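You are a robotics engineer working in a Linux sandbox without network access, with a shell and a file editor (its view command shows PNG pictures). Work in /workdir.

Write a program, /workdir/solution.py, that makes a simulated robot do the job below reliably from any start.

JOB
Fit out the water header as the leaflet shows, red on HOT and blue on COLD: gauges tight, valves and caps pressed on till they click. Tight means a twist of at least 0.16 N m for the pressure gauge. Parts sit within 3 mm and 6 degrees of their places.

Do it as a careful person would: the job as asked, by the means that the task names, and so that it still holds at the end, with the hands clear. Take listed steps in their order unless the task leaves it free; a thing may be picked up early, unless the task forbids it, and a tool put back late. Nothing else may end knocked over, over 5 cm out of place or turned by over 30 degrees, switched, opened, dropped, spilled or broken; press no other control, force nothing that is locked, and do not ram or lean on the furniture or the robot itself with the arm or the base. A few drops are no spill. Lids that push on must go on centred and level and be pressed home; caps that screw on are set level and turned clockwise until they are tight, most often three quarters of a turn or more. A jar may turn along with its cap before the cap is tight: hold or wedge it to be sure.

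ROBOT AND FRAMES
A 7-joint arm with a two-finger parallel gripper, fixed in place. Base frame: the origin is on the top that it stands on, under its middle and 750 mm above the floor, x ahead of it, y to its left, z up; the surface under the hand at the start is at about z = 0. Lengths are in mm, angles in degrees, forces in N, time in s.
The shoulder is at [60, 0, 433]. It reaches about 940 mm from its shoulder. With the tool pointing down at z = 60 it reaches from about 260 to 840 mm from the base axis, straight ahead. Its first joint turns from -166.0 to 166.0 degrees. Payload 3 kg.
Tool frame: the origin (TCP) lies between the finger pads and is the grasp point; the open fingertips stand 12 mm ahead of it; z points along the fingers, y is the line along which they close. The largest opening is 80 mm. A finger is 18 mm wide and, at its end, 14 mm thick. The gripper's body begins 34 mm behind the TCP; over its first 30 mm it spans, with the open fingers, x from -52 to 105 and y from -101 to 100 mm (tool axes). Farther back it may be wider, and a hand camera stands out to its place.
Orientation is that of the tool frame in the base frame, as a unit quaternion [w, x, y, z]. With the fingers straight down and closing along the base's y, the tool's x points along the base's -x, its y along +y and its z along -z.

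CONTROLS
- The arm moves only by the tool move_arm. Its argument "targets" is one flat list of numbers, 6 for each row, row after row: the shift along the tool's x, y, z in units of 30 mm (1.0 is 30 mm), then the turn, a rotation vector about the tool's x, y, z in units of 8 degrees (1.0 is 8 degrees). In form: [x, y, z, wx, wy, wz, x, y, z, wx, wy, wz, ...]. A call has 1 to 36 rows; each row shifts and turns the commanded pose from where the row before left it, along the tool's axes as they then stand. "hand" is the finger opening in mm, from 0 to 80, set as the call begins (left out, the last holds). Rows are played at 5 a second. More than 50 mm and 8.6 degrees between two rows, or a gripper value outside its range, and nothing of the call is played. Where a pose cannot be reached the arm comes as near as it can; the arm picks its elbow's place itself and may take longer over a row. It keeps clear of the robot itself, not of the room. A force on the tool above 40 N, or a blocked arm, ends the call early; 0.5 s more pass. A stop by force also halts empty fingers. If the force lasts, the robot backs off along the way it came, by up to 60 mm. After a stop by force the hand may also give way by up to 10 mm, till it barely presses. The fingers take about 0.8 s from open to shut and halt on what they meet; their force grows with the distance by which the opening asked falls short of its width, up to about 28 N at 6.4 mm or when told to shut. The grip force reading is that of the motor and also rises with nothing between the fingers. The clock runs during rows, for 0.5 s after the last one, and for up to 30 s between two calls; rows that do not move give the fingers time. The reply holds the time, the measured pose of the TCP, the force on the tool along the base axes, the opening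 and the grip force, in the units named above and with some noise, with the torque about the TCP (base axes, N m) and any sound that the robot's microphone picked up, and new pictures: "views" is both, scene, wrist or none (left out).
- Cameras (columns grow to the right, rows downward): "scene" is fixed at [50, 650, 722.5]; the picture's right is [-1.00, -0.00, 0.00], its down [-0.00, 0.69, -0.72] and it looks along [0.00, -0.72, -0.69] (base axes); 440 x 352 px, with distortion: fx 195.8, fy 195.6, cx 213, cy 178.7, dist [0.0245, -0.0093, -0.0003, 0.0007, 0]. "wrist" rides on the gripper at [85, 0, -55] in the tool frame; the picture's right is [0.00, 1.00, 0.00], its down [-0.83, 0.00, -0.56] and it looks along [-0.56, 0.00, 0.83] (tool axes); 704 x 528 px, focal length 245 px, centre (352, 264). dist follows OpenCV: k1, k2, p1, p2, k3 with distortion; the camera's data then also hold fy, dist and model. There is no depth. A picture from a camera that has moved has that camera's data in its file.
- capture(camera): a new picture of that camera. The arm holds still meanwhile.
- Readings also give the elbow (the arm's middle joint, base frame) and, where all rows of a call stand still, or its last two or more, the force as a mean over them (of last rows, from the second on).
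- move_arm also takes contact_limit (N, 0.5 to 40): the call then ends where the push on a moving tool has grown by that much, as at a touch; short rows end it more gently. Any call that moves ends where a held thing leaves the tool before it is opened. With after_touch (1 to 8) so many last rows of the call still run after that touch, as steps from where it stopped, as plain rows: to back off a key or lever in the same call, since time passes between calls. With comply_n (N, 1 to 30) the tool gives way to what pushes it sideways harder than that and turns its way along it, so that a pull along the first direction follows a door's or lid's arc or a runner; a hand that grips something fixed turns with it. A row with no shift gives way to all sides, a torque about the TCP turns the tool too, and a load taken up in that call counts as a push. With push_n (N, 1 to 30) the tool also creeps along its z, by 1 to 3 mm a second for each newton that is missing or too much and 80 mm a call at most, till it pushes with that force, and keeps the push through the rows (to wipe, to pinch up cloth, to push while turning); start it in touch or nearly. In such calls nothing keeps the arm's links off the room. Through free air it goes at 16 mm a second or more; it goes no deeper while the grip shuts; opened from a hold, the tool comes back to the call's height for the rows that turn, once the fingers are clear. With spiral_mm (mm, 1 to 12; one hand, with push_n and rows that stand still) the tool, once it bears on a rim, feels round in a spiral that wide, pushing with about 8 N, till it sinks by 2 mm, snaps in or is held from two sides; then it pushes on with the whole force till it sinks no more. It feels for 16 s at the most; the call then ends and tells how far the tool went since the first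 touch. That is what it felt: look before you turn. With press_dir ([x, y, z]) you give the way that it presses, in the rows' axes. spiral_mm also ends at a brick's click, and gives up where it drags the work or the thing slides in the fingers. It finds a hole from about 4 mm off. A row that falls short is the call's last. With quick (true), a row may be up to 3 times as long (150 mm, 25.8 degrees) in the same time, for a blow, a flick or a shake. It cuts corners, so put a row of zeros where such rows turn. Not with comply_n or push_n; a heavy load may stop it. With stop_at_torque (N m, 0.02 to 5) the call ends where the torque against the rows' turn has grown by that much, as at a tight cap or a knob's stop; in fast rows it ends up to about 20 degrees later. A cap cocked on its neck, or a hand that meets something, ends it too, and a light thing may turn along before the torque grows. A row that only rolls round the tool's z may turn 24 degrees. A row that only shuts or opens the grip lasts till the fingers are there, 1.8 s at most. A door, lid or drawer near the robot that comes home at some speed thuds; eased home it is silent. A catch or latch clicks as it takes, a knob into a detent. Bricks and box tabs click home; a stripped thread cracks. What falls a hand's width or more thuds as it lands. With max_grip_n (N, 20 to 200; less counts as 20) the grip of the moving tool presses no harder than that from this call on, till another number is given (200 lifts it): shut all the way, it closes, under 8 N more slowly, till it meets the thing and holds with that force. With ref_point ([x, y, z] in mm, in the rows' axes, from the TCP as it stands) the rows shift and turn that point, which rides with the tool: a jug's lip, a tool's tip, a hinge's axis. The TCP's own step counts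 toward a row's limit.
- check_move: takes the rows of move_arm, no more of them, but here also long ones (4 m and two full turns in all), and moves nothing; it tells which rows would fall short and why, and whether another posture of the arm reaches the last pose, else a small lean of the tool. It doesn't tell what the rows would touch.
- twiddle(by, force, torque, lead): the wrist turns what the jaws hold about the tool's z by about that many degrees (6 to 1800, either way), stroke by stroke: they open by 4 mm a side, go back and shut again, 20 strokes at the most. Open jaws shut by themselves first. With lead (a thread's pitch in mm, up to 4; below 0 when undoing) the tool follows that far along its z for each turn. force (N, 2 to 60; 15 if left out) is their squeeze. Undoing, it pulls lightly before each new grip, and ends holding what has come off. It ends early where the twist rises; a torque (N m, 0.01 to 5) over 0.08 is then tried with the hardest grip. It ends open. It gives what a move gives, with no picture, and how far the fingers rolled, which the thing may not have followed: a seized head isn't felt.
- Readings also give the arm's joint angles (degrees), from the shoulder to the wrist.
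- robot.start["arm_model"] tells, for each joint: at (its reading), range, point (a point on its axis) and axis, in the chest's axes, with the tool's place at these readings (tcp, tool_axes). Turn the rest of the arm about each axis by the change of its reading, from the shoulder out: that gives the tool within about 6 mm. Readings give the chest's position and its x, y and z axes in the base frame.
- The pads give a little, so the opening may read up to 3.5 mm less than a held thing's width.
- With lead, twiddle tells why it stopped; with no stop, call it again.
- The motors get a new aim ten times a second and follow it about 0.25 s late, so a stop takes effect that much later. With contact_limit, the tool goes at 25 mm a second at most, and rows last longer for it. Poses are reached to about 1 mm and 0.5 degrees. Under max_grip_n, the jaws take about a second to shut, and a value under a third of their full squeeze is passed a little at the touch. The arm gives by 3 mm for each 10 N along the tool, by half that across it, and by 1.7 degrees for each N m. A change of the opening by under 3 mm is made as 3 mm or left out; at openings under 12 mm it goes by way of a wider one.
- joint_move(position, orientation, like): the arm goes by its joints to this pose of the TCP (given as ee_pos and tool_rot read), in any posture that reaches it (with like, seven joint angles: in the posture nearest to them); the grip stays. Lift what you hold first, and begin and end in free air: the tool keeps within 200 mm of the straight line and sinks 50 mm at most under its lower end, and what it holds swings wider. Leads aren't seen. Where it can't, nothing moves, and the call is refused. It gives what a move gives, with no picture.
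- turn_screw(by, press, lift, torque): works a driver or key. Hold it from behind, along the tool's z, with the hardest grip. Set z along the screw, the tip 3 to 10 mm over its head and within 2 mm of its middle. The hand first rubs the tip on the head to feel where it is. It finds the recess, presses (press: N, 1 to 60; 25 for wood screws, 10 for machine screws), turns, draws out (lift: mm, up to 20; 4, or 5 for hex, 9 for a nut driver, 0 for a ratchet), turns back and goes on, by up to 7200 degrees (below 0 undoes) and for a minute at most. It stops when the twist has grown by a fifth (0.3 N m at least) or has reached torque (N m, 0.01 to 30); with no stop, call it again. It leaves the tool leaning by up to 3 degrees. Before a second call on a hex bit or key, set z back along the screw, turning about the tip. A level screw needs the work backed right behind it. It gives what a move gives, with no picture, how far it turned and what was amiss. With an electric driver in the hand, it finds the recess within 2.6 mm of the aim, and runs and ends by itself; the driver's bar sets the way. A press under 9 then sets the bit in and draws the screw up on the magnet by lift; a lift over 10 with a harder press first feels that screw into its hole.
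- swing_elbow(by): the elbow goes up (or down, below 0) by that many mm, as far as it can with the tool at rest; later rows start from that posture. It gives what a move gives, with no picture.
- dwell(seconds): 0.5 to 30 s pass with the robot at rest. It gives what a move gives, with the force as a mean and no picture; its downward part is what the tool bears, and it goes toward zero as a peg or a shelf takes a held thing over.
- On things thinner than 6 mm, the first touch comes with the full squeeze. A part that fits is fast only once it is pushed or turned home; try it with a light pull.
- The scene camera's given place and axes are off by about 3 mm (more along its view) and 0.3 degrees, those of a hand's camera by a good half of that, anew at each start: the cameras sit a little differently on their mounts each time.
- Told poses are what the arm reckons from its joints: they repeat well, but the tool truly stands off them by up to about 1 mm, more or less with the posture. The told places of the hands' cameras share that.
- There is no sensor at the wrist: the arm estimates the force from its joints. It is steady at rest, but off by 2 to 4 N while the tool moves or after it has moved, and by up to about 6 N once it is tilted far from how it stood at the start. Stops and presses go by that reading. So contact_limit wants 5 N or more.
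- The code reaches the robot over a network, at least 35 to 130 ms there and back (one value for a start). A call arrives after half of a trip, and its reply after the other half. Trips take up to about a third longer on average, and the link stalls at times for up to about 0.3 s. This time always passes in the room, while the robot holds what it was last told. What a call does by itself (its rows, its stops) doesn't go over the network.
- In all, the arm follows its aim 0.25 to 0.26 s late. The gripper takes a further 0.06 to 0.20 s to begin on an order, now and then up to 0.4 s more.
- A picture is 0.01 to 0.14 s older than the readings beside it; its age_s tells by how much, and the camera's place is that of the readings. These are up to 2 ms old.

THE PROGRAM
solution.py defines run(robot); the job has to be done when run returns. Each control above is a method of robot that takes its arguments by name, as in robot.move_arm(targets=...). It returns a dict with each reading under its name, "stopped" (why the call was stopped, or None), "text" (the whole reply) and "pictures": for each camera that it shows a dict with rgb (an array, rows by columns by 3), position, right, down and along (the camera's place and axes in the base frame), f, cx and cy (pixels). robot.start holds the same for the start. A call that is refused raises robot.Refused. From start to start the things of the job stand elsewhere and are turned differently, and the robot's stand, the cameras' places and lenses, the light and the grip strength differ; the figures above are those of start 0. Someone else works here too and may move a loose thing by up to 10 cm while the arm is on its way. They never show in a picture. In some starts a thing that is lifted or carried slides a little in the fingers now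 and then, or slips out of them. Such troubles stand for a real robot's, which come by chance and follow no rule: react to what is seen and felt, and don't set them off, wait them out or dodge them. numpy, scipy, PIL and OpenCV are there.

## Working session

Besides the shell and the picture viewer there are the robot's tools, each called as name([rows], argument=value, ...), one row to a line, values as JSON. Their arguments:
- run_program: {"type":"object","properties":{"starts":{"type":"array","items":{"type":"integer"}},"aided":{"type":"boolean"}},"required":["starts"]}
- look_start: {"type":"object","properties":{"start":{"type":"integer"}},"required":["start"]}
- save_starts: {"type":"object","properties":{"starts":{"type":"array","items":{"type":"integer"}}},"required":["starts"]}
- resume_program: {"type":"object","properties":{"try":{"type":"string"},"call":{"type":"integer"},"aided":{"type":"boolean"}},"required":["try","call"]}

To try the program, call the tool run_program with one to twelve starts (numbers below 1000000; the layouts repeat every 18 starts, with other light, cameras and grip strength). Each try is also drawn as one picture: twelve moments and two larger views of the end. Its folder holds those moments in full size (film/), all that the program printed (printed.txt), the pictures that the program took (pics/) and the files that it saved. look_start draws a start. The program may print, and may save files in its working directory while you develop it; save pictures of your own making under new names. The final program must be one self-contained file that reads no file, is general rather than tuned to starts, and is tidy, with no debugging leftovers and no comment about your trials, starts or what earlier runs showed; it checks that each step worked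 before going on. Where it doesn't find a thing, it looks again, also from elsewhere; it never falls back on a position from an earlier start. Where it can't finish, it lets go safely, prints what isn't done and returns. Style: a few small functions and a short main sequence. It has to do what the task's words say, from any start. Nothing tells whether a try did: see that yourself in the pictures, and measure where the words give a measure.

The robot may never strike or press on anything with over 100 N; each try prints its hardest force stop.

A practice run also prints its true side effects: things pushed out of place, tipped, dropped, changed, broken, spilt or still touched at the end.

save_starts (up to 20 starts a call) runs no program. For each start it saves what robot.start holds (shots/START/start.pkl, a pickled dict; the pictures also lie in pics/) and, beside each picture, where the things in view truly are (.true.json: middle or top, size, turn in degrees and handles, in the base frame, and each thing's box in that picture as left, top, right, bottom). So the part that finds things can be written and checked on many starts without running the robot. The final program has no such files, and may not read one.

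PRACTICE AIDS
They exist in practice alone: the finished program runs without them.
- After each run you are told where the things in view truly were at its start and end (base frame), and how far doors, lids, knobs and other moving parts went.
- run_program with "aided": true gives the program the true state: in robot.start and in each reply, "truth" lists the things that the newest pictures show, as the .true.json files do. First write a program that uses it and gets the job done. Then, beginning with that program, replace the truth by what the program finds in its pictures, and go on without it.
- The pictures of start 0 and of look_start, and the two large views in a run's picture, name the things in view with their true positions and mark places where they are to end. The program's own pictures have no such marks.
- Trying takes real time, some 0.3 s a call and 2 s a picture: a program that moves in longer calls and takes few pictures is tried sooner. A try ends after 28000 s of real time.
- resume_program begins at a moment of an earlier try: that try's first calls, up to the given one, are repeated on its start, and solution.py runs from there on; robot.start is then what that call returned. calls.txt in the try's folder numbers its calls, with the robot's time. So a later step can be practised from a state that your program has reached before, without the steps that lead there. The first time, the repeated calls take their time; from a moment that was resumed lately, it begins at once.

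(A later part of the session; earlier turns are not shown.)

```bash
cd /workdir; ls runs runs/014*; cat runs/014*/printed.txt | cut -c1-260 | head -150; cat dev/lib.py dev/t19.py dev/sheet.py
```

```text
runs:
002_start1
003_start1
004_start1
005_start1
006_start1
007_start1
008_start0
008_start1
008_start2
008_start3
008_start4
008_start5
009_start0
009_start1
009_start2
009_start3
009_start4
009_start5
009_start6
009_start7
009_start8
010_start10
010_start11
010_start12
010_start13
010_start14
010_start15
010_start16
010_start17
010_start9
011_start1
012_start1
013_start0
014_start1
015_start1
016_start1
017_start1

runs/014_start1:
calls.txt
film
film.png
pics
printed.txt
solution.py
survey.pkl
 #1 move_arm {} t 1.4 p [381.1 379.7 419.8] F [0.0, 0.4, -0.6] gap 80.0 j [ 49  -8   1 129   0  58  50]  
 #2 move_arm {'hand': 80.0} t 8.8 p [ 175.8 -433.9  400.3] F [1.0, 1.3, 3.3] gap 80.0 j [-11 -13 -61 128 -11  74  10]  
 #3 picture
 #4 move_arm {'hand': 80.0} t 11.5 p [ 418.1 -273.   399.8] F [-0.5, -0.7, 2.7] gap 80.0 j [  6  -8 -42 128  -5  74   4]  
 #5 picture
 #6 move_arm {'hand': 80.0} t 14.2 p [511.    1.  400.1] F [0.6, 1.1, -0.8] gap 80.0 j [ 23  -6 -22 128  -2  73   2]  
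 #7 picture
 #8 move_arm {'hand': 80.0} t 16.9 p [417.8 275.3 399.7] F [0.4, -0.4, 0.2] gap 80.0 j [ 39  -6  -2 128   0  73   0]  
 #9 picture
 #10 move_arm {'hand': 80.0} t 19.6 p [177.7 436.2 399.6] F [-2.4, -1.5, 0.4] gap 80.0 j [ 56  -6  18 128   2  73  -2]  
 #11 picture
 #12 move_arm {'hand': 80.0} t 22.3 p [-111.1  417.4  399.9] F [1.2, 0.7, -0.4] gap 80.0 j [ 73  -8  38 128   4  73  -4]  
 #13 picture
 #14 move_arm {} t 29.0 p [488.8 134.8 169.2] F [-1.8, -0.7, 1.7] gap 80.0 j [  19   16   -1  146    1   18 -118]  
 #15 picture
 #16 move_arm {} t 33.0 p [489.2 135.3 169.5] F [-1.1, 0.3, 2.1] gap 80.0 j [ 38  16 -18 146  15  19 -38]  
 #17 picture
 #18 move_arm {} t 37.0 p [489.  135.3 169.6] F [-0.2, 0.1, 0.5] gap 80.0 j [ 56  20 -34 145  31  22  40]  
 #19 picture
 #20 move_arm {'hand': 80.0} t 42.6 p [ 679.5 -140.6  269.3] F [-1.0, 1.3, -0.6] gap 80.0 j [ 15  32 -29 102   8  55 -61]  
 #21 picture
 #22 move_arm {'hand': 80.0} t 49.1 p [206.8 333.7 270.1] F [0.0, 2.2, -1.4] gap 80.0 j [ 67 -10  -2 156   5  44  16]  
 #23 picture
header [452.81 169.22] -44.94647435766335 missing {}
take red valve [295.37 359.48  14.78] 90 (5, 109.1287454463288, 0, 0, 0, 18) 0.9 False
 #24 move_arm {'hand': 43.0} t 69.5 p [-266.3   33.5   85.6] F [-0.5, 0.7, -0.1] gap 42.9 j [ 57  30   1 143  -6   7 -45]  
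 #25 picture
 #26 move_arm {} t 70.7 p [-266.8   33.5   76.2] F [-1.0, 0.5, 1.4] gap 42.9 j [ 57  32   1 142  -6   6 -45]  
 #27 move_arm {'contact_limit': 8} t 73.9 p [-266.8   33.7   20.7] F [-0.6, 1.1, 2.3] gap 42.9 j [ 58  42   0 138  -7   0 -45]  
 #28 move_arm {'hand': 0.0} t 75.5 p [-266.8   33.9   21.2] F [-1.1, 0.8, 2.6] gap 26.9 j [ 58  42   0 138  -7   0 -45]  
 #29 move_arm {} t 77.1 p [-266.1   33.9   51. ] F [-1.7, 0.8, 0.4] gap 26.9 j [ 57  37   0 140  -7   3 -45]  
 #30 move_arm {} t 84.6 p [ 288.4 -459.1  114.2] F [-1.7, 1.7, 0.9] gap 26.9 j [ -56   26    2  144   -5   11 -139]  
 #31 move_arm {} t 85.8 p [ 288.9 -459.    40.5] F [-0.8, -1.4, 0.6] gap 26.9 j [ -54   39    0  138   -6    2 -138]  
 #32 move_arm {'contact_limit': 5} t 88.2 p [ 288.8 -458.8   21.3] F [-1.4, 0.1, 3.1] gap 26.9 j [ -54   42    0  136   -7    1 -137] stopped in row 9: the force on the tool changed by as much as was asked; the commanded pos 
 #33 move_arm {'hand': 43.0} t 89.2 p [ 288.9 -458.8   21.3] F [-1.6, -0.2, 3.2] gap 42.9 j [ -54   42    0  136   -7    1 -137]  
 #34 move_arm {} t 90.8 p [ 288.9 -459.4   65.6] F [-0.3, -1.1, 2.2] gap 42.9 j [ -56   34    1  140   -7    5 -137]  
take red valve [ 333.04 -382.89   13.67] 90 (48.5, -90.16181025030478, -45, 0, 0, 18) 3.0 False
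 #35 move_arm {'hand': 43.0} t 97.7 p [ 321.6 -492.1   90.5] F [1.0, 0.9, 4.5] gap 42.9 j [-44  50 -20 102  34  78   4]  
 #36 move_arm {} t 98.7 p [ 321.4 -491.5   83.8] F [1.3, 0.7, 4.0] gap 42.9 j [-44  51 -20 101  35  78   4]  
 #37 picture
 #38 move_arm {} t 100.0 p [ 316.  -498.3   73.2] F [1.3, -0.1, 1.9] gap 42.9 j [-45  52 -20 101  36  77   4]  
 #39 move_arm {'contact_limit': 8} t 103.2 p [ 315.5 -498.3   19. ] F [0.0, 1.2, 2.5] gap 42.9 j [-47  59 -18  97  37  74   3]  
 #40 move_arm {'hand': 0.0} t 104.3 p [ 315.4 -498.2   18.9] F [0.0, 1.2, 2.5] gap 25.0 j [-47  59 -18  97  37  74   3]  
 #41 move_arm {} t 106.0 p [ 315.7 -498.3   48.8] F [0.6, 0.8, 0.8] gap 25.0 j [-46  55 -19 100  36  76   3]  
 #42 move_arm {} t 111.6 p [ 301.5 -479.2   71.7] F [-1.5, -1.5, -0.9] gap 25.0 j [ -69   36    6  133  104   38 -166]  
 #43 move_arm {'contact_limit': 5} t 114.0 p [ 301.2 -479.2   52. ] F [-1.1, 0.9, 1.2] gap 25.0 j [ -69   40    5  131  106   38 -169] stopped in row 9: the force on the tool changed by as much as was asked; the commanded pos 
 #44 move_arm {'hand': 43.0} t 115.0 p [ 301.1 -479.1   51.9] F [-0.5, 1.2, 0.4] gap 42.9 j [ -69   40    5  131  106   38 -169]  
 #45 move_arm {} t 116.6 p [ 300.6 -479.    96.6] F [-1.1, -1.0, -0.5] gap 42.9 j [ -68   32    5  136  103   38 -164]  
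take red valve [ 332.78 -382.7    28.5 ] 0 (48.5, 245.4529034014809, 0, 0, 0, 18) 0.0 True
 #46 move_arm {'hand': 43.0} t 122.3 p [ 304.6 -475.9  121.7] F [-0.2, 1.3, 1.1] gap 42.9 j [-19  31 -29 138  44  20  28]  
 #47 move_arm {} t 123.3 p [ 304.8 -475.7  117.4] F [0.0, 1.1, 1.6] gap 42.9 j [-19  31 -28 137  45  20  27]  
 #48 picture
 #49 move_arm {} t 124.5 p [ 304.2 -476.2  107.5] F [-0.1, 0.6, 1.0] gap 42.9 j [-21  33 -26 137  47  19  26]  
 #50 move_arm {'contact_limit': 8} t 127.7 p [ 305.  -476.2   52.3] F [0.7, -0.5, 2.2] gap 42.9 j [-28  41 -18 132  54  14  20]  
 #51 move_arm {'hand': 0.0} t 128.9 p [ 305.  -476.2   52.4] F [0.7, -0.2, 2.7] gap 23.4 j [-28  41 -18 132  54  14  20]  
 #52 move_arm {} t 130.5 p [ 304.  -476.    81.6] F [-0.4, 1.0, -0.6] gap 23.4 j [-24  37 -22 134  50  17  23]  
 #53 move_arm {} t 136.4 p [-77.   41.5 148.1] F [-0.6, -0.1, 0.2] gap 23.4 j [ 31  19   3 146  -3  15  -9]  
 #54 move_arm {} t 137.4 p [-74.1  41.8 132.6] F [-1.1, 0.1, 1.9] gap 23.4 j [ 30  22   3 145  -3  13  -9]  
 #55 picture
   held [ 0.37 -0.24 52.16] -> [ 1.13  0.39 51.94] [-0.36 -0.39 -0.21] (0.9144905368021283, 6483.0, 0.8884244786090532)
   site [0.04 0.05 0.53]
 #56 move_arm {} t 138.7 p [-73.8  43.4 130.7] F [-1.0, 0.9, 1.2] gap 23.4 j [ 30  22   3 145  -3  13  -9]  
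   SEAT [[-0.6992468667935159, -0.7148651170851196, -0.0046565710913995095, 430.7487098509606], [-0.7148783858831238, 0.6992451837566914, 0.0022508643251392298, 252.3972595544109], [0.0016470205191483843, 0.004902791852500593, -0.9999866248882833, 108.97008022
 #57 move_arm {'contact_limit': 6} t 141.1 p [-74.6  43.5 119.8] F [-1.1, 1.1, 4.7] gap 23.4 j [ 30  24   3 144  -4  12  -9] stopped in row 9: the force on the tool changed by as much as was asked; the commanded pos 
 #58 move_arm {'push_n': 30, 'spiral_mm': 4} t 144.8 p [-75.5  43.2 108.1] F [0.6, 1.7, 2.9] gap 23.4 j [ 32  26   2 144  -5  10  -8] stopped in row 2: it sank and bears again, or is held from two sides; the commanded pose i {'the tool went since the first tou
time_s: 144.8
ee_pos: [429.9, 253.1, 108.1]
tool_rot: [-0.001, -0.389, 0.921, -0.001]
wrist_force: [0.6, 1.7, 2.9]
mean force: [-1.25, 1.24, 13.33]
wrist_torque: [-0.17, 0.05, -0.05]
finger_gap: 23.4
finger_force: 30.8
joint angles: [32.0, 26.3, 1.5, 143.8, -4.6, 10.0, -7.9]
elbow: [239.9, 115.0, 679.9]
joints allow a turn about the tool's z of: [180.0, -250.0]
the tool went since the first touch: [-0.7, 0.8, -10.8]
chest position: [-0.0, 0.0, 433.0]
chest axes: [[1.0, 0.0, 0.0], [0.0, 1.0, 0.0], [0.0, 0.0, 1.0]]
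heard: snap
stopped in row 2: it sank and bears again, or is held from two sides; the commanded pose is now the measured one
   foot at 56.15809196165569
 #59 picture
 #60 move_arm {'hand': 43.0} t 145.9 p [-75.5  43.2 108. ] F [0.4, 1.5, 3.1] gap 43.3 j [ 32  26   2 144  -5  10  -8]  
 #61 move_arm {} t 147.5 p [-75.9  43.8 152.6] F [-0.2, -0.5, 2.2] gap 43.3 j [ 31  18   3 146  -4  16  -9]  
 #62 picture
take red stub [237.13 281.59  40.  ] 0 (69, 80.35331252122492, 0, 0, 0, 18) 0.7 True
 #63 move_arm {'hand': 34.0} t 151.1 p [-231.9  -72.3  136.7] F [-0.9, 1.5, 1.8] gap 34.3 j [ 48  12   4 165 -19   3  -9]  
 #64 picture
 #65 move_arm {} t 152.3 p [-233.7  -69.5  127.6] F [-1.3, -0.1, 1.7] gap 34.3 j [ 51  15   2 164 -20   1  -8]  
 #66 move_arm {'contact_limit': 8} t 155.4 p [-233.3  -69.    72.1] F [-1.7, -0.2, 1.9] gap 34.3 j [ 59  29  -6 159 -20  -8  -6]  
 #67 move_arm {'hand': 0.0} t 156.6 p [-233.3  -69.    72.2] F [-1.8, -0.3, 2.1] gap 15.2 j [ 59  29  -6 159 -20  -8  -6]  
 #68 move_arm {} t 158.2 p [-233.9  -70.   101.9] F [-0.1, 0.4, 0.6] gap 15.2 j [ 56  21  -3 162 -21  -3  -6]  
 #69 move_arm {} t 160.9 p [-74.9  43.  208.3] F [-0.9, 0.2, 1.4] gap 15.2 j [ 31   9   3 147  -1  24  -4]  
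 #70 move_arm {} t 161.9 p [-74.6  43.  193.5] F [-0.6, -0.5, 0.2] gap 15.2 j [ 31  11   3 147  -1  22  -4]  
 #71 picture
   held [ 0.5  -0.03 72.14] -> [ 0.39  0.23 71.69] [0.21 0.06 0.42] (0.8597445703794643, 4302.0, 0.8934970866130234)
   site [-0.15  0.3   0.37]
 #72 move_arm {} t 163.2 p [-74.5  43.2 190.2] F [-0.5, -0.2, 0.5] gap 15.2 j [ 31  12   3 147  -1  21  -4]  
   SEAT [[-0.7755848796982139, -0.6312432658474497, -0.00018359126769087086, 429.7136961872836], [-0.63124328831242, 0.7755848080130248, 0.0003413794409898624, 252.26921570763565], [-7.310287511872593e-05, 0.0003806594881941967, -0.9999999248771589, 166.556183
 #73 move_arm {'contact_limit': 6} t 165.2 p [-74.6  42.8 180.2] F [0.5, -0.9, 0.8] gap 15.2 j [ 31  13   3 147  -1  20  -4] stopped in row 7: the force on the tool changed by as much as was asked; the commanded pos 
 #74 move_arm {'push_n': 30, 'spiral_mm': 4} t 184.8 p [-74.6  44.2 159.7] F [2.4, 1.8, 10.1] gap 15.2 j [ 31  17   3 146  -2  16  -4]  {'the tool went since the first touch': '[0.5, -0.1, -1.6]'}
time_s: 184.8
ee_pos: [431.3, 253.2, 159.7]
tool_rot: [0.002, -0.339, 0.941, 0.003]
wrist_force: [2.4, 1.8, 10.1]
mean force: [0.08, 1.1, 8.24]
wrist_torque: [-0.11, 0.11, 0.0]
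finger_gap: 15.2
finger_force: 31.3
joint angles: [30.7, 17.2, 3.0, 146.3, -2.3, 16.3, -3.8]
elbow: [206.1, 92.1, 710.9]
joints allow a turn about the tool's z of: [170.0, -250.0]
the tool went since the first touch: [0.5, -0.1, -1.6]
chest position: [-0.1, 0.0, 433.0]
chest axes: [[1.0, 0.0, 0.0001], [0.0, 1.0, 0.0001], [-0.0001, -0.0001, 1.0]]
   foot at 88.01357867685468
 #75 picture
 #76 move_arm {'hand': 34.0} t 186.3 p [-74.8  44.  159.7] F [0.9, 0.0, 1.4] gap 33.9 j [ 31  17   3 146  -2  16  -4]  
 #77 move_arm {} t 187.9 p [-74.3  42.9 201. ] F [0.5, -0.6, -0.4] gap 33.9 j [ 31  10   3 147  -2  23  -4]  
 #78 picture
take cap [ 543.37 -396.68   13.59] 0 (16.5, 326.80557022656524, 0, 0, 0, 18) 0.0 True
 #79 move_arm {'hand': 44.0} t 195.6 p [ 464.1 -336.6  208.6] F [-1.0, 1.9, 2.5] gap 44.1 j [-18  33 -22 110  18  41 -18]  
 #80 move_arm {} t 197.0 p [ 464.1 -336.2   83.3] F [-0.5, 0.4, 1.8] gap 44.1 j [-23  48 -16 105  24  30 -21]  
 #81 picture
 #82 move_arm {} t 198.2 p [ 465.6 -336.7   74.1] F [0.1, 1.1, 2.7] gap 44.1 j [-23  50 -16 104  24  30 -22]  
 #83 move_arm {'contact_limit': 8} t 201.3 p [ 465.5 -335.9   18.3] F [0.7, 3.4, 2.2] gap 44.1 j [-25  57 -13  99  25  27 -22]  
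 #84 move_arm {'hand': 0.0} t 202.8 p [ 465.6 -335.8   18.3] F [0.9, 3.3, 2.1] gap 25.0 j [-25  57 -13  99  25  27 -22]  
 #85 move_arm {} t 204.2 p [ 465.3 -336.3   48.5] F [-0.8, 1.0, 1.0] gap 25.0 j [-24  53 -14 102  24  28 -22]  
 #86 move_arm {} t 210.1 p [-75.   42.7 215.9] F [-1.3, 0.1, 1.3] gap 25.0 j [ 31   7   3 148  -1  25  -9]  
 #87 move_arm {} t 211.1 p [-74.9  42.9 201.3] F [0.0, 0.4, 0.5] gap 25.0 j [ 31  10   3 147  -1  23  -9]  
 #88 picture
   held [ 0.55 -0.   18.08] -> [ 0.99  0.17 18.16] [0.28 0.45 0.05] (0.8334436624086706, 4624.0, 0.8778865649858129)
   site [-0.03  0.16  0.16]
 #89 move_arm {} t 212.3 p [-74.8  42.8 198.1] F [0.0, 0.1, 1.9] gap 25.0 j [ 31  10   3 147  -1  22  -9]  
   SEAT [[-0.721684232339336, -0.6922220520423085, 0.000706724216856661, 430.17692007229266], [-0.6922215828069048, 0.7216845719072066, 0.0008117680794549374, 252.63640153629677], [-0.0010719557296413956, 9.663046725852616e-05, -0.9999994207865655, 173.8245359
 #90 move_arm {'contact_limit': 6} t 215.8 p [-74.8  43.4 175.5] F [0.1, 0.4, 5.2] gap 25.0 j [ 31  14   3 147  -2  19  -8]  
 #91 move_arm {'push_n': 30, 'spiral_mm': 4} t 232.7 p [-74.5  43.2 175. ] F [-0.9, 0.3, 9.0] gap 25.0 j [ 31  14   3 147  -2  18  -7]  {'the tool went since the first touch': '[-0.5, -0.7, -0.2]'}
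time_s: 232.7
ee_pos: [430.6, 252.4, 175.0]
tool_rot: [0.006, -0.363, 0.932, 0.001]
wrist_force: [-0.9, 0.3, 9.0]
mean force: [-0.49, 0.38, 10.11]
wrist_torque: [-0.02, -0.22, -0.04]
finger_gap: 25.0
finger_force: 31.1
joint angles: [31.0, 14.3, 2.8, 147.2, -2.1, 17.8, -6.8]
elbow: [193.0, 85.0, 719.0]
joints allow a turn about the tool's z of: [170.0, -240.0]
the tool went since the first touch: [-0.5, -0.7, -0.2]
import sys,glob,json,os
src=''.join(open(f).read() for f in sorted(glob.glob('/workdir/src/*.py')))
exec(compile(src,'allsrc','exec'))
np.set_printoptions(precision=2,suppress=True,linewidth=160)
def loadpic(path):
    c=json.load(open(path+'.json')); c['rgb']=cv2.imread(path+'.png')[:,:,::-1].copy(); return c
def pics(run):
    return [f[:-4] for f in sorted(glob.glob(f'/workdir/runs/{run}/pics/*wrist.png'),key=lambda f:int(os.path.basename(f).split('_')[0]))]
def overlay(view,items,sc=2,crop=None,found=False,gain=1.2):
    im=cv2.resize(np.clip(view.rgb[:,:,::-1]*255*gain,0,255).astype(np.uint8),None,fx=sc,fy=sc,interpolation=cv2.INTER_CUBIC)
    for shape,T in items:
        pts,out,a,b=shape.outline(apply(inverse(T),view.camera[:3,3]),view.focal)
        for p in view.project(apply(T,pts)):
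            if abs(p).max()<2000: cv2.circle(im,tuple((((p+.5)*sc-.5)*16).astype(int)),8,(0,255,0),-1,cv2.LINE_AA,4)
        if found:
            P,q,n,w=find_borders(view,shape,T,3)
            for p in q[w>.3]: cv2.circle(im,tuple((((p+.5)*sc-.5)*16).astype(int)),8,(255,0,255),-1,cv2.LINE_AA,4)
    if crop: im=im[int(crop[1]*sc):int(crop[3]*sc),int(crop[0]*sc):int(crop[2]*sc)]
    return im
def grid(ims,nc,name='a'):
    ims=list(ims)
    while len(ims)%nc: ims.append(ims[0]*0)
    cv2.imwrite(f'/workdir/view/{name}.png',np.vstack([np.hstack(ims[i:i+nc]) for i in range(0,len(ims),nc)]))
def runof(n): return f'009_start{n}' if n<9 else f'010_start{n}'
def views(n,sel=slice(None)):
    P=[loadpic(p) for p in pics(runof(n))]; g=grey_of(P[1:7]); return [View(p,80,g) for p in P[sel]]
HPOS={0:(418.13,134.39,44.86),1:(452.95,169.27,44.95),2:(312.53,313.02,45.02),3:(200.05,441.2,90),4:(522.45,100.5,45.11),5:(420.83,134.5,44.92),6:(415.75,205.48,45.17),7:(438.76,-250,0),8:(438.88,98.12,0),9:(441.65,-199.56,.19),10:(437.24,98.88,0),11:(454.71,169.43,45),12:(439.88,-99.74,.09),13:(517.67,97.64,44.82),14:(486.81,133.72,45.06),15:(440.51,-150.51,0),16:(380.13,169.5,45.11),17:(441.1,-248.65,.22)}
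def H0(n): x,y,a=HPOS[n]; return pose((x,y,0),Z*(a-90))
import pickle
CAL=pickle.load(open('/workdir/dev/calib.pkl','rb'))
def cviews(n,sel=slice(None)):
    V=views(n,sel)
    for v in V: v.set_mount(CAL[n][1])
    return V
def truth(n):
    out={}
    for f in glob.glob(f'/workdir/shots/{n}/pics/*.true.json'):
        t=json.load(open(f)); t=t['things'] if isinstance(t,dict) else t
        for x in t: out[(x['name'],tuple(x.get('centre',x.get('top',[]))))]=x
    return list(out.values())
def compare(scene,n):
    tr=truth(n); used=set(); out=[]
    for t in scene.loose:
        c=t.centre; best=min(tr,key=lambda x:np.linalg.norm(np.array(x['centre'])-c))
        e=np.linalg.norm(np.array(best['centre'])[:2]-c[:2])
        ok=e<(9 if 'valve' in t.kind.name else 3) and all(w in best['name'] for w in t.kind.name.split())
        if ok and 'valve' in t.kind.name: ok=abs(wrapped(heading(t.pose[:,2])-best['yaw']+90))<6 and abs(t.tilt-90)<10
        elif ok: ok=t.tilt<3
        if ok: used.add(id(best))
        elif e>30 and (t.tilt<1 and t.kind in (GAUGE,CAP) or t.kind is VALVES[BLUE] and abs(t.tilt-90)<5): pass
        elif t.kind is RACK and e<3: pass
        else: out.append(f'{t.kind.name} {c.round()} tilt {t.tilt:.0f}'+(f' (near {best["name"]} {e:.1f})' if e<30 else ''))
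    return out,[(x['name'],x['centre']) for x in tr if id(x) not in used]

def leaflet(n):
    f=f'/workdir/dev/leaf{n}.pkl'
    if not os.path.exists(f): pickle.dump(find_leaflet(cviews(n,slice(1,10)),CAL[n][0]),open(f,'wb'))
    return pickle.load(open(f,'rb'))
exec(open('/workdir/dev/lib.py').read())
import time
for n in eval(sys.argv[1]):
    f=f'/workdir/dev/things{n}.pkl'
    S=Scene(CAL[n][0],leaflet(n))
    if not os.path.exists(f):
        S.update(cviews(n,slice(1,7))); pickle.dump([(t.kind.name,t.pose) for t in S.loose],open(f,'wb'))
    K={k.name:k for k in KIT}; S.loose=[Thing(K[a],T) for a,T in pickle.load(open(f,'rb'))]
    C=Chain(pickle.load(open(f'/workdir/shots/{n}/start.pkl','rb')))
    t0=time.time(); out=[]
    for t in S.loose:
        if t.kind is RACK: continue
        P=Planner(C,S,t); G=grasps(P,t)
        up=[g for g in G if g.lean<(50 if t.tilt>10 else 1)]
        if not G or G[0].cost>6: out.append(f'{t.kind.name} h{apply(inverse(S.header),t.centre)[:2].round()} r{np.linalg.norm(t.centre[:2]-[60,0]):.0f} n{len(G)}'+(f' c{G[0].cost:.1f} p{G[0].way[2]} w{G[0].width:.0f} {G[0].way[3:]}' if G else ' NONE'))
    print(n,len(S.loose),round(time.time()-t0,1),' | '.join(out))
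import sys,glob,cv2,numpy as np,os
run=sys.argv[1]; crop=eval(sys.argv[2]); sc=float(sys.argv[3]); nc=int(sys.argv[4])
fs=sorted(glob.glob(f'runs/{run}*/pics/*wrist.png'),key=lambda f:int(os.path.basename(f).split('_')[0]))
if len(sys.argv)>5: fs=[fs[i] for i in eval(sys.argv[5])]
ims=[]
for f in fs:
    a=cv2.imread(f)[crop[1]:crop[3],crop[0]:crop[2]]; a=cv2.resize(a,None,fx=sc,fy=sc,interpolation=cv2.INTER_CUBIC if sc>1 else cv2.INTER_AREA)
    cv2.putText(a,os.path.basename(f).split('_')[0],(3,16),0,.55,(0,255,255),2); ims.append(a)
while len(ims)%nc: ims.append(ims[0]*0)
cv2.imwrite('view/a.png',np.vstack([np.hstack(ims[i:i+nc]) for i in range(0,len(ims),nc)]))
print(len(fs))
```

View /workdir/start0/pics/000_scene.png

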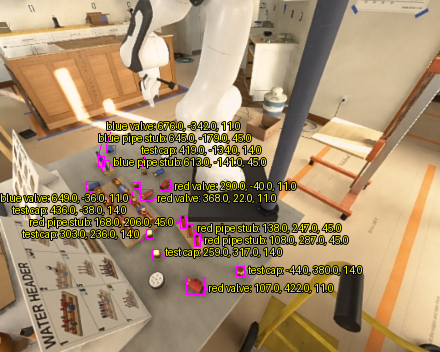

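```bash
cd /workdir; ls view runs/002_start1/pics runs/003_start1/pics runs/014_start1/pics | head -120; cat runs/016_start1/printed.txt | cut -c1-200 | head -70
```

```text
runs/002_start1/pics:
000_scene.json
000_scene.png
000_wrist.json
000_wrist.png

runs/003_start1/pics:
000_scene.json
000_scene.png
000_wrist.json
000_wrist.png
002_wrist.json
002_wrist.png
004_wrist.json
004_wrist.png
006_wrist.json
006_wrist.png
009_wrist.json
009_wrist.png
011_wrist.json
011_wrist.png

runs/014_start1/pics:
000_scene.json
000_scene.png
000_wrist.json
000_wrist.png
004_wrist.json
004_wrist.png
006_wrist.json
006_wrist.png
009_wrist.json
009_wrist.png
011_wrist.json
011_wrist.png
014_wrist.json
014_wrist.png
016_wrist.json
016_wrist.png
019_wrist.json
019_wrist.png
021_wrist.json
021_wrist.png
024_wrist.json
024_wrist.png
027_wrist.json
027_wrist.png
030_wrist.json
030_wrist.png
033_wrist.json
033_wrist.png
049_wrist.json
049_wrist.png
063_wrist.json
063_wrist.png
072_wrist.json
072_wrist.png
077_wrist.json
077_wrist.png
080_wrist.json
080_wrist.png
082_wrist.json
082_wrist.png
090_wrist.json
090_wrist.png
096_wrist.json
096_wrist.png
099_wrist.json
099_wrist.png
103_wrist.json
103_wrist.png
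111_wrist.json
111_wrist.png
116_wrist.json
116_wrist.png
119_wrist.json
119_wrist.png

view:
a.png
b.png
leaf.png
scenes0.png
scenes1.png
scenes2.png
wrists0.png
wrists1.png
wrists2.png
   z 196.9 xy [0.1 0.1] F [0.4, -0.12, 2.28]   gap 25.0
   z 195.2 xy [0.1 0. ] F [0.88, -0.38, 2.52]   gap 25.0
   z 194.0 xy [0.1 0.1] F [0.46, -0.58, 2.48]   gap 25.0
   z 192.1 xy [0.1 0.3] F [-0.12, -0.48, 2.2]   gap 25.0
   z 191.1 xy [0.2 0. ] F [-0.39, -0.67, 2.57]   gap 25.0
   z 189.5 xy [0.3 0.3] F [0.08, -0.72, 2.6]   gap 25.0
   z 187.6 xy [0.1 0.3] F [-0.02, -0.81, 3.07]   gap 25.0
   z 186.4 xy [0.3 0.2] F [-0.26, -0.82, 3.46]   gap 25.0
   z 184.8 xy [0.1 0.2] F [0.1, -0.5, 4.18]   gap 25.0
   z 183.8 xy [0.3 0.3] F [-0.21, -0.72, 4.08]   gap 25.0
   z 181.9 xy [0.2 0.1] F [-0.03, -1.01, 3.67]   gap 25.0
   z 180.1 xy [0.2 0.4] F [-0.44, -0.82, 3.38]   gap 25.0
   z 179.0 xy [0.2 0.3] F [-0.37, -0.45, 3.15]   gap 25.0
   z 177.1 xy [0.2 0.3] F [-0.19, 0.3, 3.53]   gap 25.0
   z 176.2 xy [0.2 0.3] F [0.02, 0.98, 3.43]   gap 25.0
   z 175.5 xy [0.7 0.7] F [0.52, 0.42, 6.47]   gap 25.0
   z 175.4 xy [1.2 0.9] F [0.64, 0.06, 8.44]   gap 25.0
   z 174.8 xy [1.3 0.9] F [0.27, 0.06, 12.58]   gap 25.0
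   z 174.7 xy [1.4 1. ] F [0.15, 0.22, 14.6]   gap 25.0
   z 174.6 xy [1.9 1.7] F [-0.37, -0.16, 16.37]   gap 25.0
   z 173.7 xy [2.1 2.1] F [-1.47, -1.34, 18.26] snap  gap 25.0
   z 173.6 xy [2.3 1.9] F [-1.7, -0.67, 20.53]   gap 25.0
   z 173.5 xy [2.2 2.2] F [-1.43, -1.32, 24.92]   gap 25.0
   z 173.4 xy [3.1 2.8] F [-1.48, -1.39, 27.34]   gap 25.0
   z 173.3 xy [3.4 2.7] F [-1.54, -0.5, 29.26]   gap 25.0
   z 173.0 xy [3.8 3.2] F [-0.59, -0.86, 32.81]   gap 25.0
   z 173.0 xy [3.7 3.3] F [0.34, -0.61, 28.32]   gap 25.0
   z 173.0 xy [3.6 3. ] F [0.54, 0.35, 23.54]   gap 25.0
   z 173.2 xy [3.  2.5] F [2.12, 1.36, 18.73]   gap 25.0
   z 173.2 xy [2.8 2.4] F [2.21, 0.65, 14.47]   gap 25.0
   z 173.2 xy [2.2 2.1] F [2.9, 0.93, 9.74]   gap 25.0
   z 173.3 xy [1.7 1.2] F [2.77, 2.27, 5.64]   gap 25.0
   z 173.5 xy [1. 1.] F [3.69, 1.96, 2.12]   gap 25.0
   z 175.2 xy [0.7 0.3] F [3.14, 2.21, -0.18]   gap 25.0
   z 177.1 xy [0.7 0.6] F [2.0, 0.89, -0.28]   gap 25.0
   z 179.2 xy [0.9 0.7] F [1.92, 0.78, -0.73]   gap 25.0
```

View /workdir/view/leaf.png

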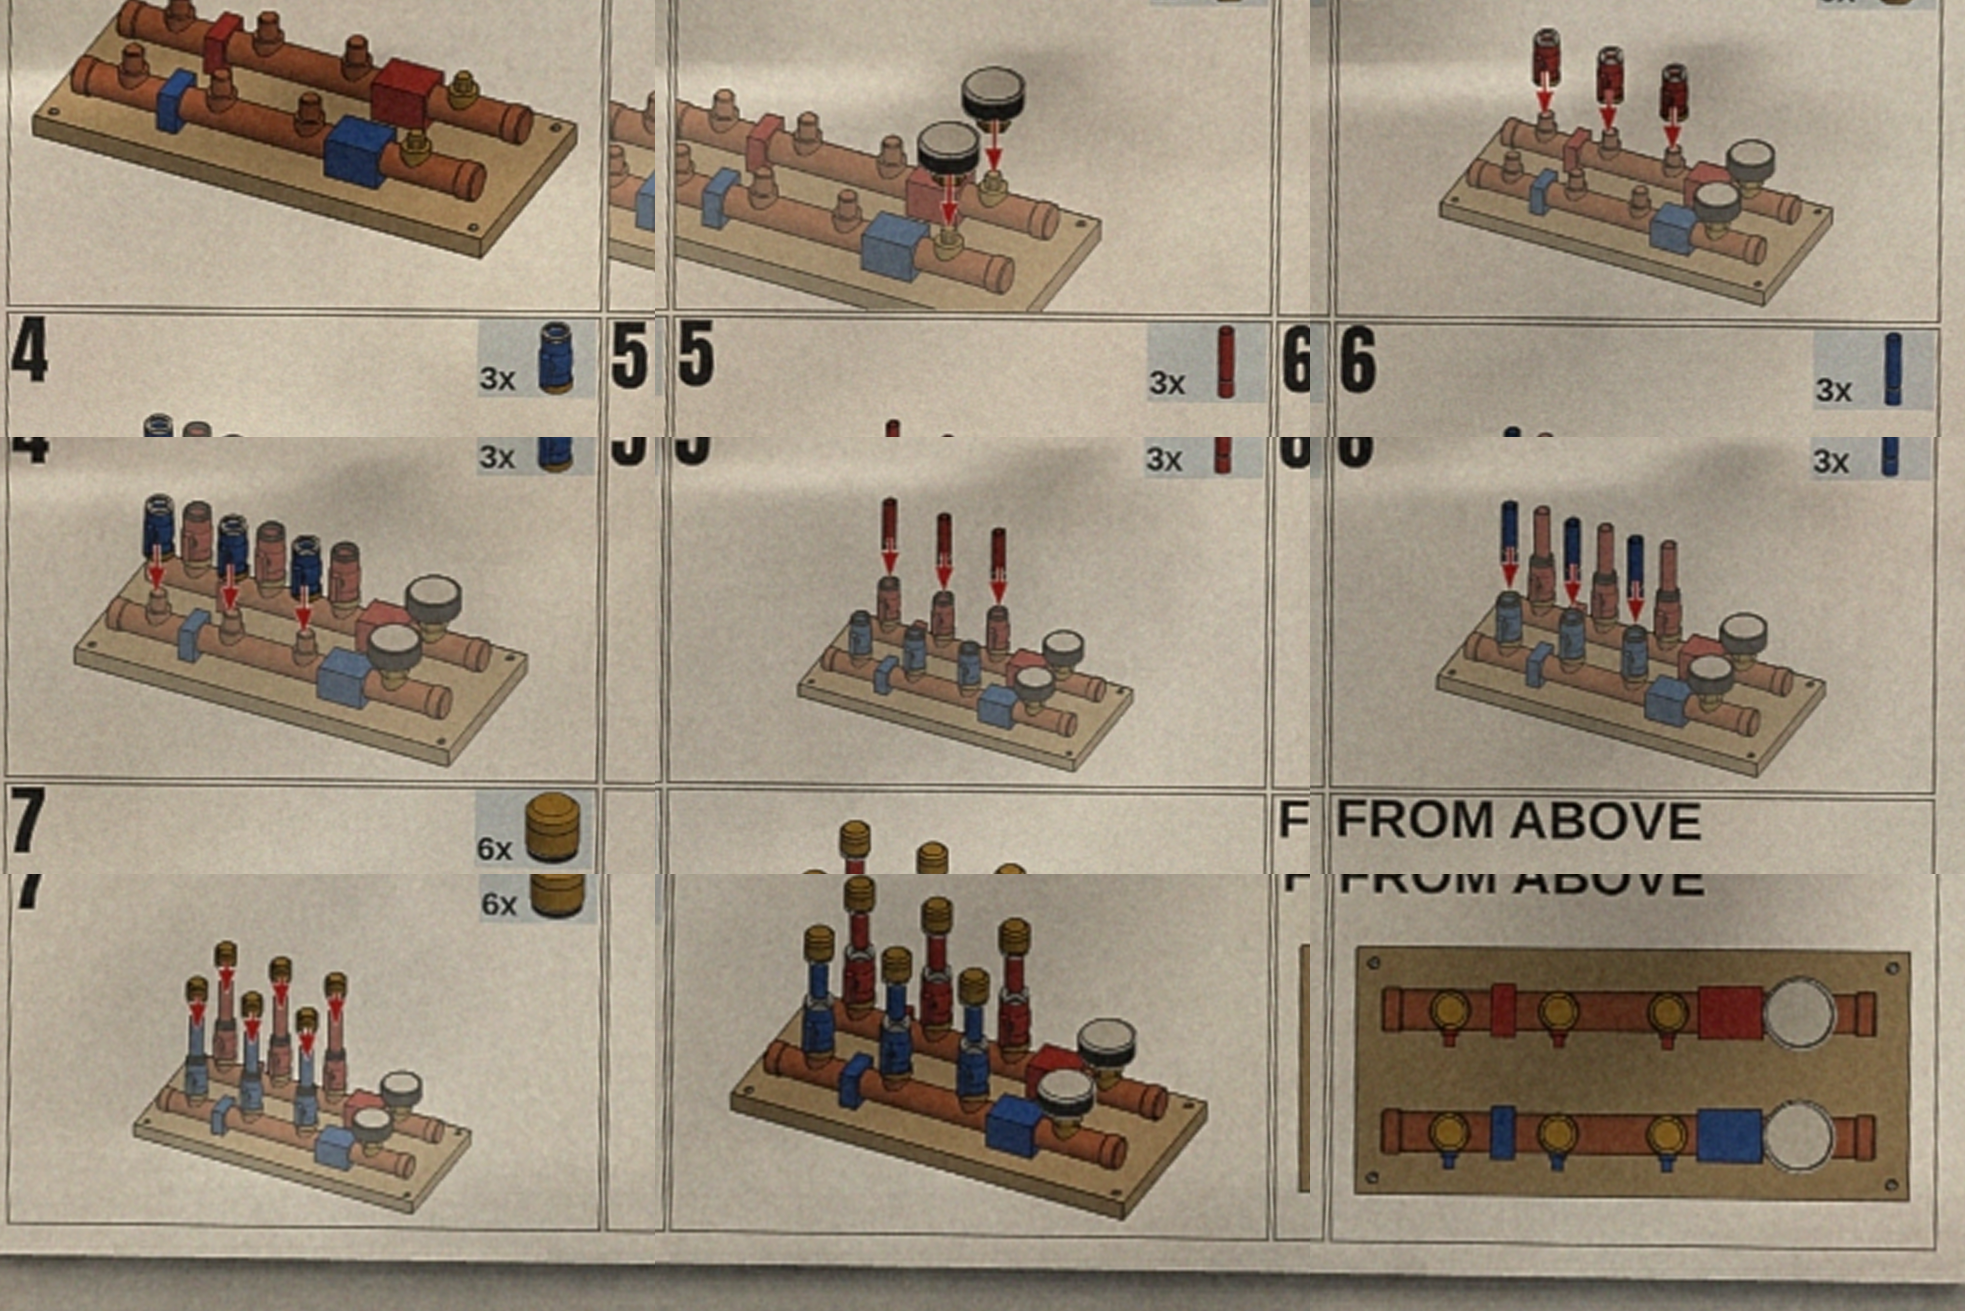

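```bash
cd /workdir; cat dev/exp4.py dev/exp2.py; grep -rh "out of reach" runs/*/printed.txt | cut -c1-420 | head -5; grep -rh -i "twiddle" runs/01[123]*/printed.txt | cut -c1-420 | head; grep -rh "stopped in" runs/014*/printed.txt | cut -c1-250 | sort | uniq | tail -3; cat runs/014*/calls.txt | sed -n 55,60p | cut -c1-300
```

```text
def run(robot):
    a=Arm(robot); a.call('dwell',seconds=.5); T=a.pose; z0=T[2,3]
    def rep(r): print(f"   z {r['ee_pos'][2]:.1f} xy {(a.pose-T)[:2,3]} F {r.get('mean force')} {r.get('heard','')} {r['stopped'] or ''} gap {a.gap}")
    for i in range(32):
        r=robot.move_arm(targets=[0,0,1.5/30,0,0,0]+[0]*18); a.readings.update(r); rep(r)
        if r['stopped'] or r['mean force'][2]>30: break
    for i in range(10):
        r=robot.move_arm(targets=[0,0,-2/30,0,0,0]+[0]*18); a.readings.update(r); rep(r)
        if r['stopped'] or r['mean force'][2]<-8: break
def run(robot):
    a=XArm(robot); P=robot.start['pictures']['scene']; c=np.array(P['position']); al=np.array(P['along'])
    print({k:v for k,v in P.items() if k!='rgb'})
    a.move(shifted(a.pose,Z*100))
    def jm(T):
        q,sp=a.chain.solve([T]); print(q,sp)
        quat=np.roll(Rotation.from_matrix(T[:3,:3]).as_quat(),1)
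        try:
            r=a.call('joint_move',position=T[:3,3].tolist(),orientation=quat.tolist(),like=q[0].tolist()); print(r['joint angles'],np.linalg.norm((a.pose-T)[:3,3]))
        except robot.Refused as e: print('refused',e)
    for th in (0,45,80): jm(hand_pose(np.array([60,0,450])+towards(th)*450,th))
    def shot(tag):
        r=a.call('capture',camera='scene'); p=r['pictures']['scene']; pickle.dump((p,a.pose,a.gap),open(f'hand_{tag}.pkl','wb'))
    base=hand_pose((0,0,0),90,44)
    for i,roll in enumerate((90,0,-90,-180)):
        T=base@pose(turn=Z*roll); T=shifted(T,c+240*al-apply(T,(0,0,-60)))
        jm(T); shot(i)
    T=hand_pose((0,0,0),90,134); T=shifted(T,c+240*al-apply(T,(0,0,-40)))
    a.move(base@pose(turn=Z*-90)*[1,1,1,0]+T*[0,0,0,1]); a.move(base*[1,1,1,0]+T*[0,0,0,1]); a.move(T); shot(4)
    r=robot.check_move(targets=[0,0,-30,0,0,0,0,0,60,0,0,0]); print({k:v for k,v in r.items() if k!='pictures'})
15 move_arm {} t 29.7 hp [-523.28  -46.36  584.  ] F [0.9, -1.5, -0.9] T [0.07, -0.3, 0.09] gap 80.0  {'out of reach, approached as far as the arm can': 'row 8 (row 8: joint 5 at its end (1 is at the shoulder); short by 0.0 mm and 7.0 degrees)'}
 #58 move_arm {'push_n': 30, 'spiral_mm': 4} t 144.8 p [-75.5  43.2 108.1] F [0.6, 1.7, 2.9] gap 23.4 j [ 32  26   2 144  -5  10  -8] stopped in row 2: it sank and bears again, or is held from two sides; the commanded pose i {'the tool went since the
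 #73 move_arm {'contact_limit': 6} t 165.2 p [-74.6  42.8 180.2] F [0.5, -0.9, 0.8] gap 15.2 j [ 31  13   3 147  -1  20  -4] stopped in row 7: the force on the tool changed by as much as was asked; the commanded pos 
stopped in row 2: it sank and bears again, or is held from two sides; the commanded pose is now the measured one
55 137.5 s capture
56 138.7 s move_arm
57 141.1 s move_arm
58 144.8 s move_arm
59 144.8 s capture
60 145.9 s move_arm
```

```bash
cd /workdir; cat runs/015_start1/printed.txt | cut -c1-100 | sed -n 8,45p; cat runs/017_start1/printed.txt | cut -c1-100 | sed -n 1,45p
```

```text
   z 178.6 xy [-0.1  0.8] F [1.6, 0.64, 1.97]   gap 15.2
   z 178.0 xy [-0.1  0.5] F [1.77, 1.67, 3.73]   gap 15.2
   z 175.4 xy [0.2 1. ] F [2.77, 1.46, 1.79]   gap 15.2
   z 174.4 xy [0.1 0.7] F [2.54, 1.77, 2.21]   gap 15.2
   z 171.5 xy [0.  0.9] F [1.06, 1.07, 1.37]   gap 15.2
   z 170.9 xy [-0.1  0.7] F [2.21, 1.78, 1.59]   gap 15.2
   z 169.5 xy [0.2 0.7] F [1.49, 2.84, 2.29]   gap 15.2
   z 167.3 xy [0.3 0.5] F [1.25, 1.33, 1.85]   gap 15.2
   z 165.8 xy [0.3 0.6] F [0.28, 1.35, 1.97]   gap 15.2
   z 164.8 xy [0.2 0.4] F [0.53, 2.18, 2.47]   gap 15.2
   z 162.9 xy [0.4 0.6] F [0.29, 0.67, 2.77]   gap 15.2
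   z 161.8 xy [0.4 0.9] F [0.08, 0.42, 2.61]   gap 15.2
   z 161.4 xy [0.  0.8] F [2.02, 1.28, 5.21]   gap 15.2
   z 161.3 xy [0.7 0.9] F [-0.69, 0.0, 10.86]   gap 15.2
   z 161.3 xy [0.5 0.8] F [0.05, 0.67, 13.12]   gap 15.2
   z 161.2 xy [0.7 1.1] F [-0.6, 0.35, 17.44]   gap 15.2
   z 161.1 xy [0.9 1.3] F [-1.54, -0.05, 20.49]   gap 15.2
   z 161.0 xy [1.2 1.4] F [-2.27, -0.72, 23.1]   gap 15.2
   z 160.9 xy [1.7 1.3] F [-2.83, 0.09, 27.62]   gap 15.2
   z 161.0 xy [1.9 1.8] F [-2.0, -0.36, 29.68]   gap 15.2
   z 160.5 xy [2.7 2.5] F [-2.31, -0.69, 33.85]   gap 15.2
   z 160.5 xy [2.7 2.2] F [-1.56, 0.9, 29.53]   gap 15.2
   z 160.6 xy [2.7 2.4] F [-0.6, 0.25, 24.83]   gap 15.2
   z 160.6 xy [2.3 2.1] F [0.74, 1.75, 19.57]   gap 15.2
   z 160.5 xy [1.8 1.5] F [1.63, 2.01, 14.8]   gap 15.2
   z 160.9 xy [1.1 1.5] F [2.15, 3.12, 9.78]   gap 15.2
   z 161.0 xy [0.6 1.1] F [2.57, 3.2, 4.89]   gap 15.2
   z 161.5 xy [-0.2  1. ] F [2.61, 2.85, 2.26]   gap 15.2
   z 163.8 xy [0.2 0.7] F [0.86, 1.92, 2.18]   gap 15.2
   z 166.2 xy [0.4 0.4] F [0.02, 1.46, 2.58]   gap 15.2
   z 168.0 xy [0.2 0.8] F [0.19, -0.58, 3.14]   gap 15.2
   z 128.7 xy [0.1 0.1] F [-0.56, 0.71, 0.67]   gap 23.4
   z 127.2 xy [0. 0.] F [0.25, 0.54, 0.13]   gap 23.4
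   z 125.5 xy [-0.1  0. ] F [0.71, 1.1, 0.34]   gap 23.4
   z 123.9 xy [-0.3  0.1] F [0.46, 0.32, 0.07]   gap 23.4
   z 122.8 xy [-0.2 -0.1] F [0.12, 0.3, 0.09]   gap 23.4
   z 121.6 xy [-0.1  0.3] F [0.06, 0.76, 0.96]   gap 23.4
   z 120.7 xy [-0.4  0.5] F [0.6, 2.29, 3.0]   gap 23.4
   z 119.7 xy [-0.2  0.6] F [0.34, 0.69, 3.88]   gap 23.4
   z 118.9 xy [-0.3  0.4] F [-0.02, 1.69, 6.52]   gap 23.4
   z 116.4 xy [-0.4  0.5] F [0.5, 2.04, 4.78]   gap 23.4
   z 115.0 xy [-0.5  0.4] F [0.25, 1.69, 3.79]   gap 23.4
   z 114.2 xy [-0.4  0.6] F [-0.3, 1.85, 6.14]   gap 23.4
   z 113.7 xy [-0.3  0.7] F [-0.99, 1.81, 8.93]   gap 23.4
   z 113.6 xy [-0.3  0.7] F [-1.55, 1.31, 11.66]   gap 23.4
   z 113.1 xy [-0.3  0.7] F [-2.17, 0.82, 14.17]   gap 23.4
   z 112.7 xy [-0.2  0.8] F [-2.8, 0.38, 16.62]   gap 23.4
   z 112.3 xy [-0.2  0.8] F [-3.34, -0.09, 19.24]   gap 23.4
   z 108.2 xy [-0.3  0.7] F [-2.51, 0.54, 15.74] snap  gap 23.4
   z 108.2 xy [-0.4  0.7] F [-2.89, 0.04, 17.8]   gap 23.4
   z 108.1 xy [-0.3  0.8] F [-4.39, -0.8, 23.14]   gap 23.4
   z 108.1 xy [-0.3  0.9] F [-5.08, -1.2, 25.77]   gap 23.4
   z 108.0 xy [-0.2  1. ] F [-6.83, -2.18, 31.15]   gap 23.4
   z 108.0 xy [-0.2  1. ] F [-5.5, -1.55, 25.99]   gap 23.4
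   z 108.0 xy [-0.3  1. ] F [-3.98, -0.52, 20.56]   gap 23.4
   z 108.0 xy [-0.3  1. ] F [-2.39, 0.48, 15.13]   gap 23.4
   z 108.1 xy [-0.3  0.9] F [-0.79, 1.49, 9.7]   gap 23.4
   z 108.1 xy [-0.4  0.9] F [0.78, 2.48, 4.26]   gap 23.4
   z 108.1 xy [-0.4  0.8] F [2.41, 3.48, -1.16]   gap 23.4
   z 108.1 xy [-0.5  0.7] F [3.99, 4.34, -6.51]   gap 23.4
   z 109.6 xy [-0.9  0.6] F [3.63, 4.81, -8.26]   gap 23.4
```

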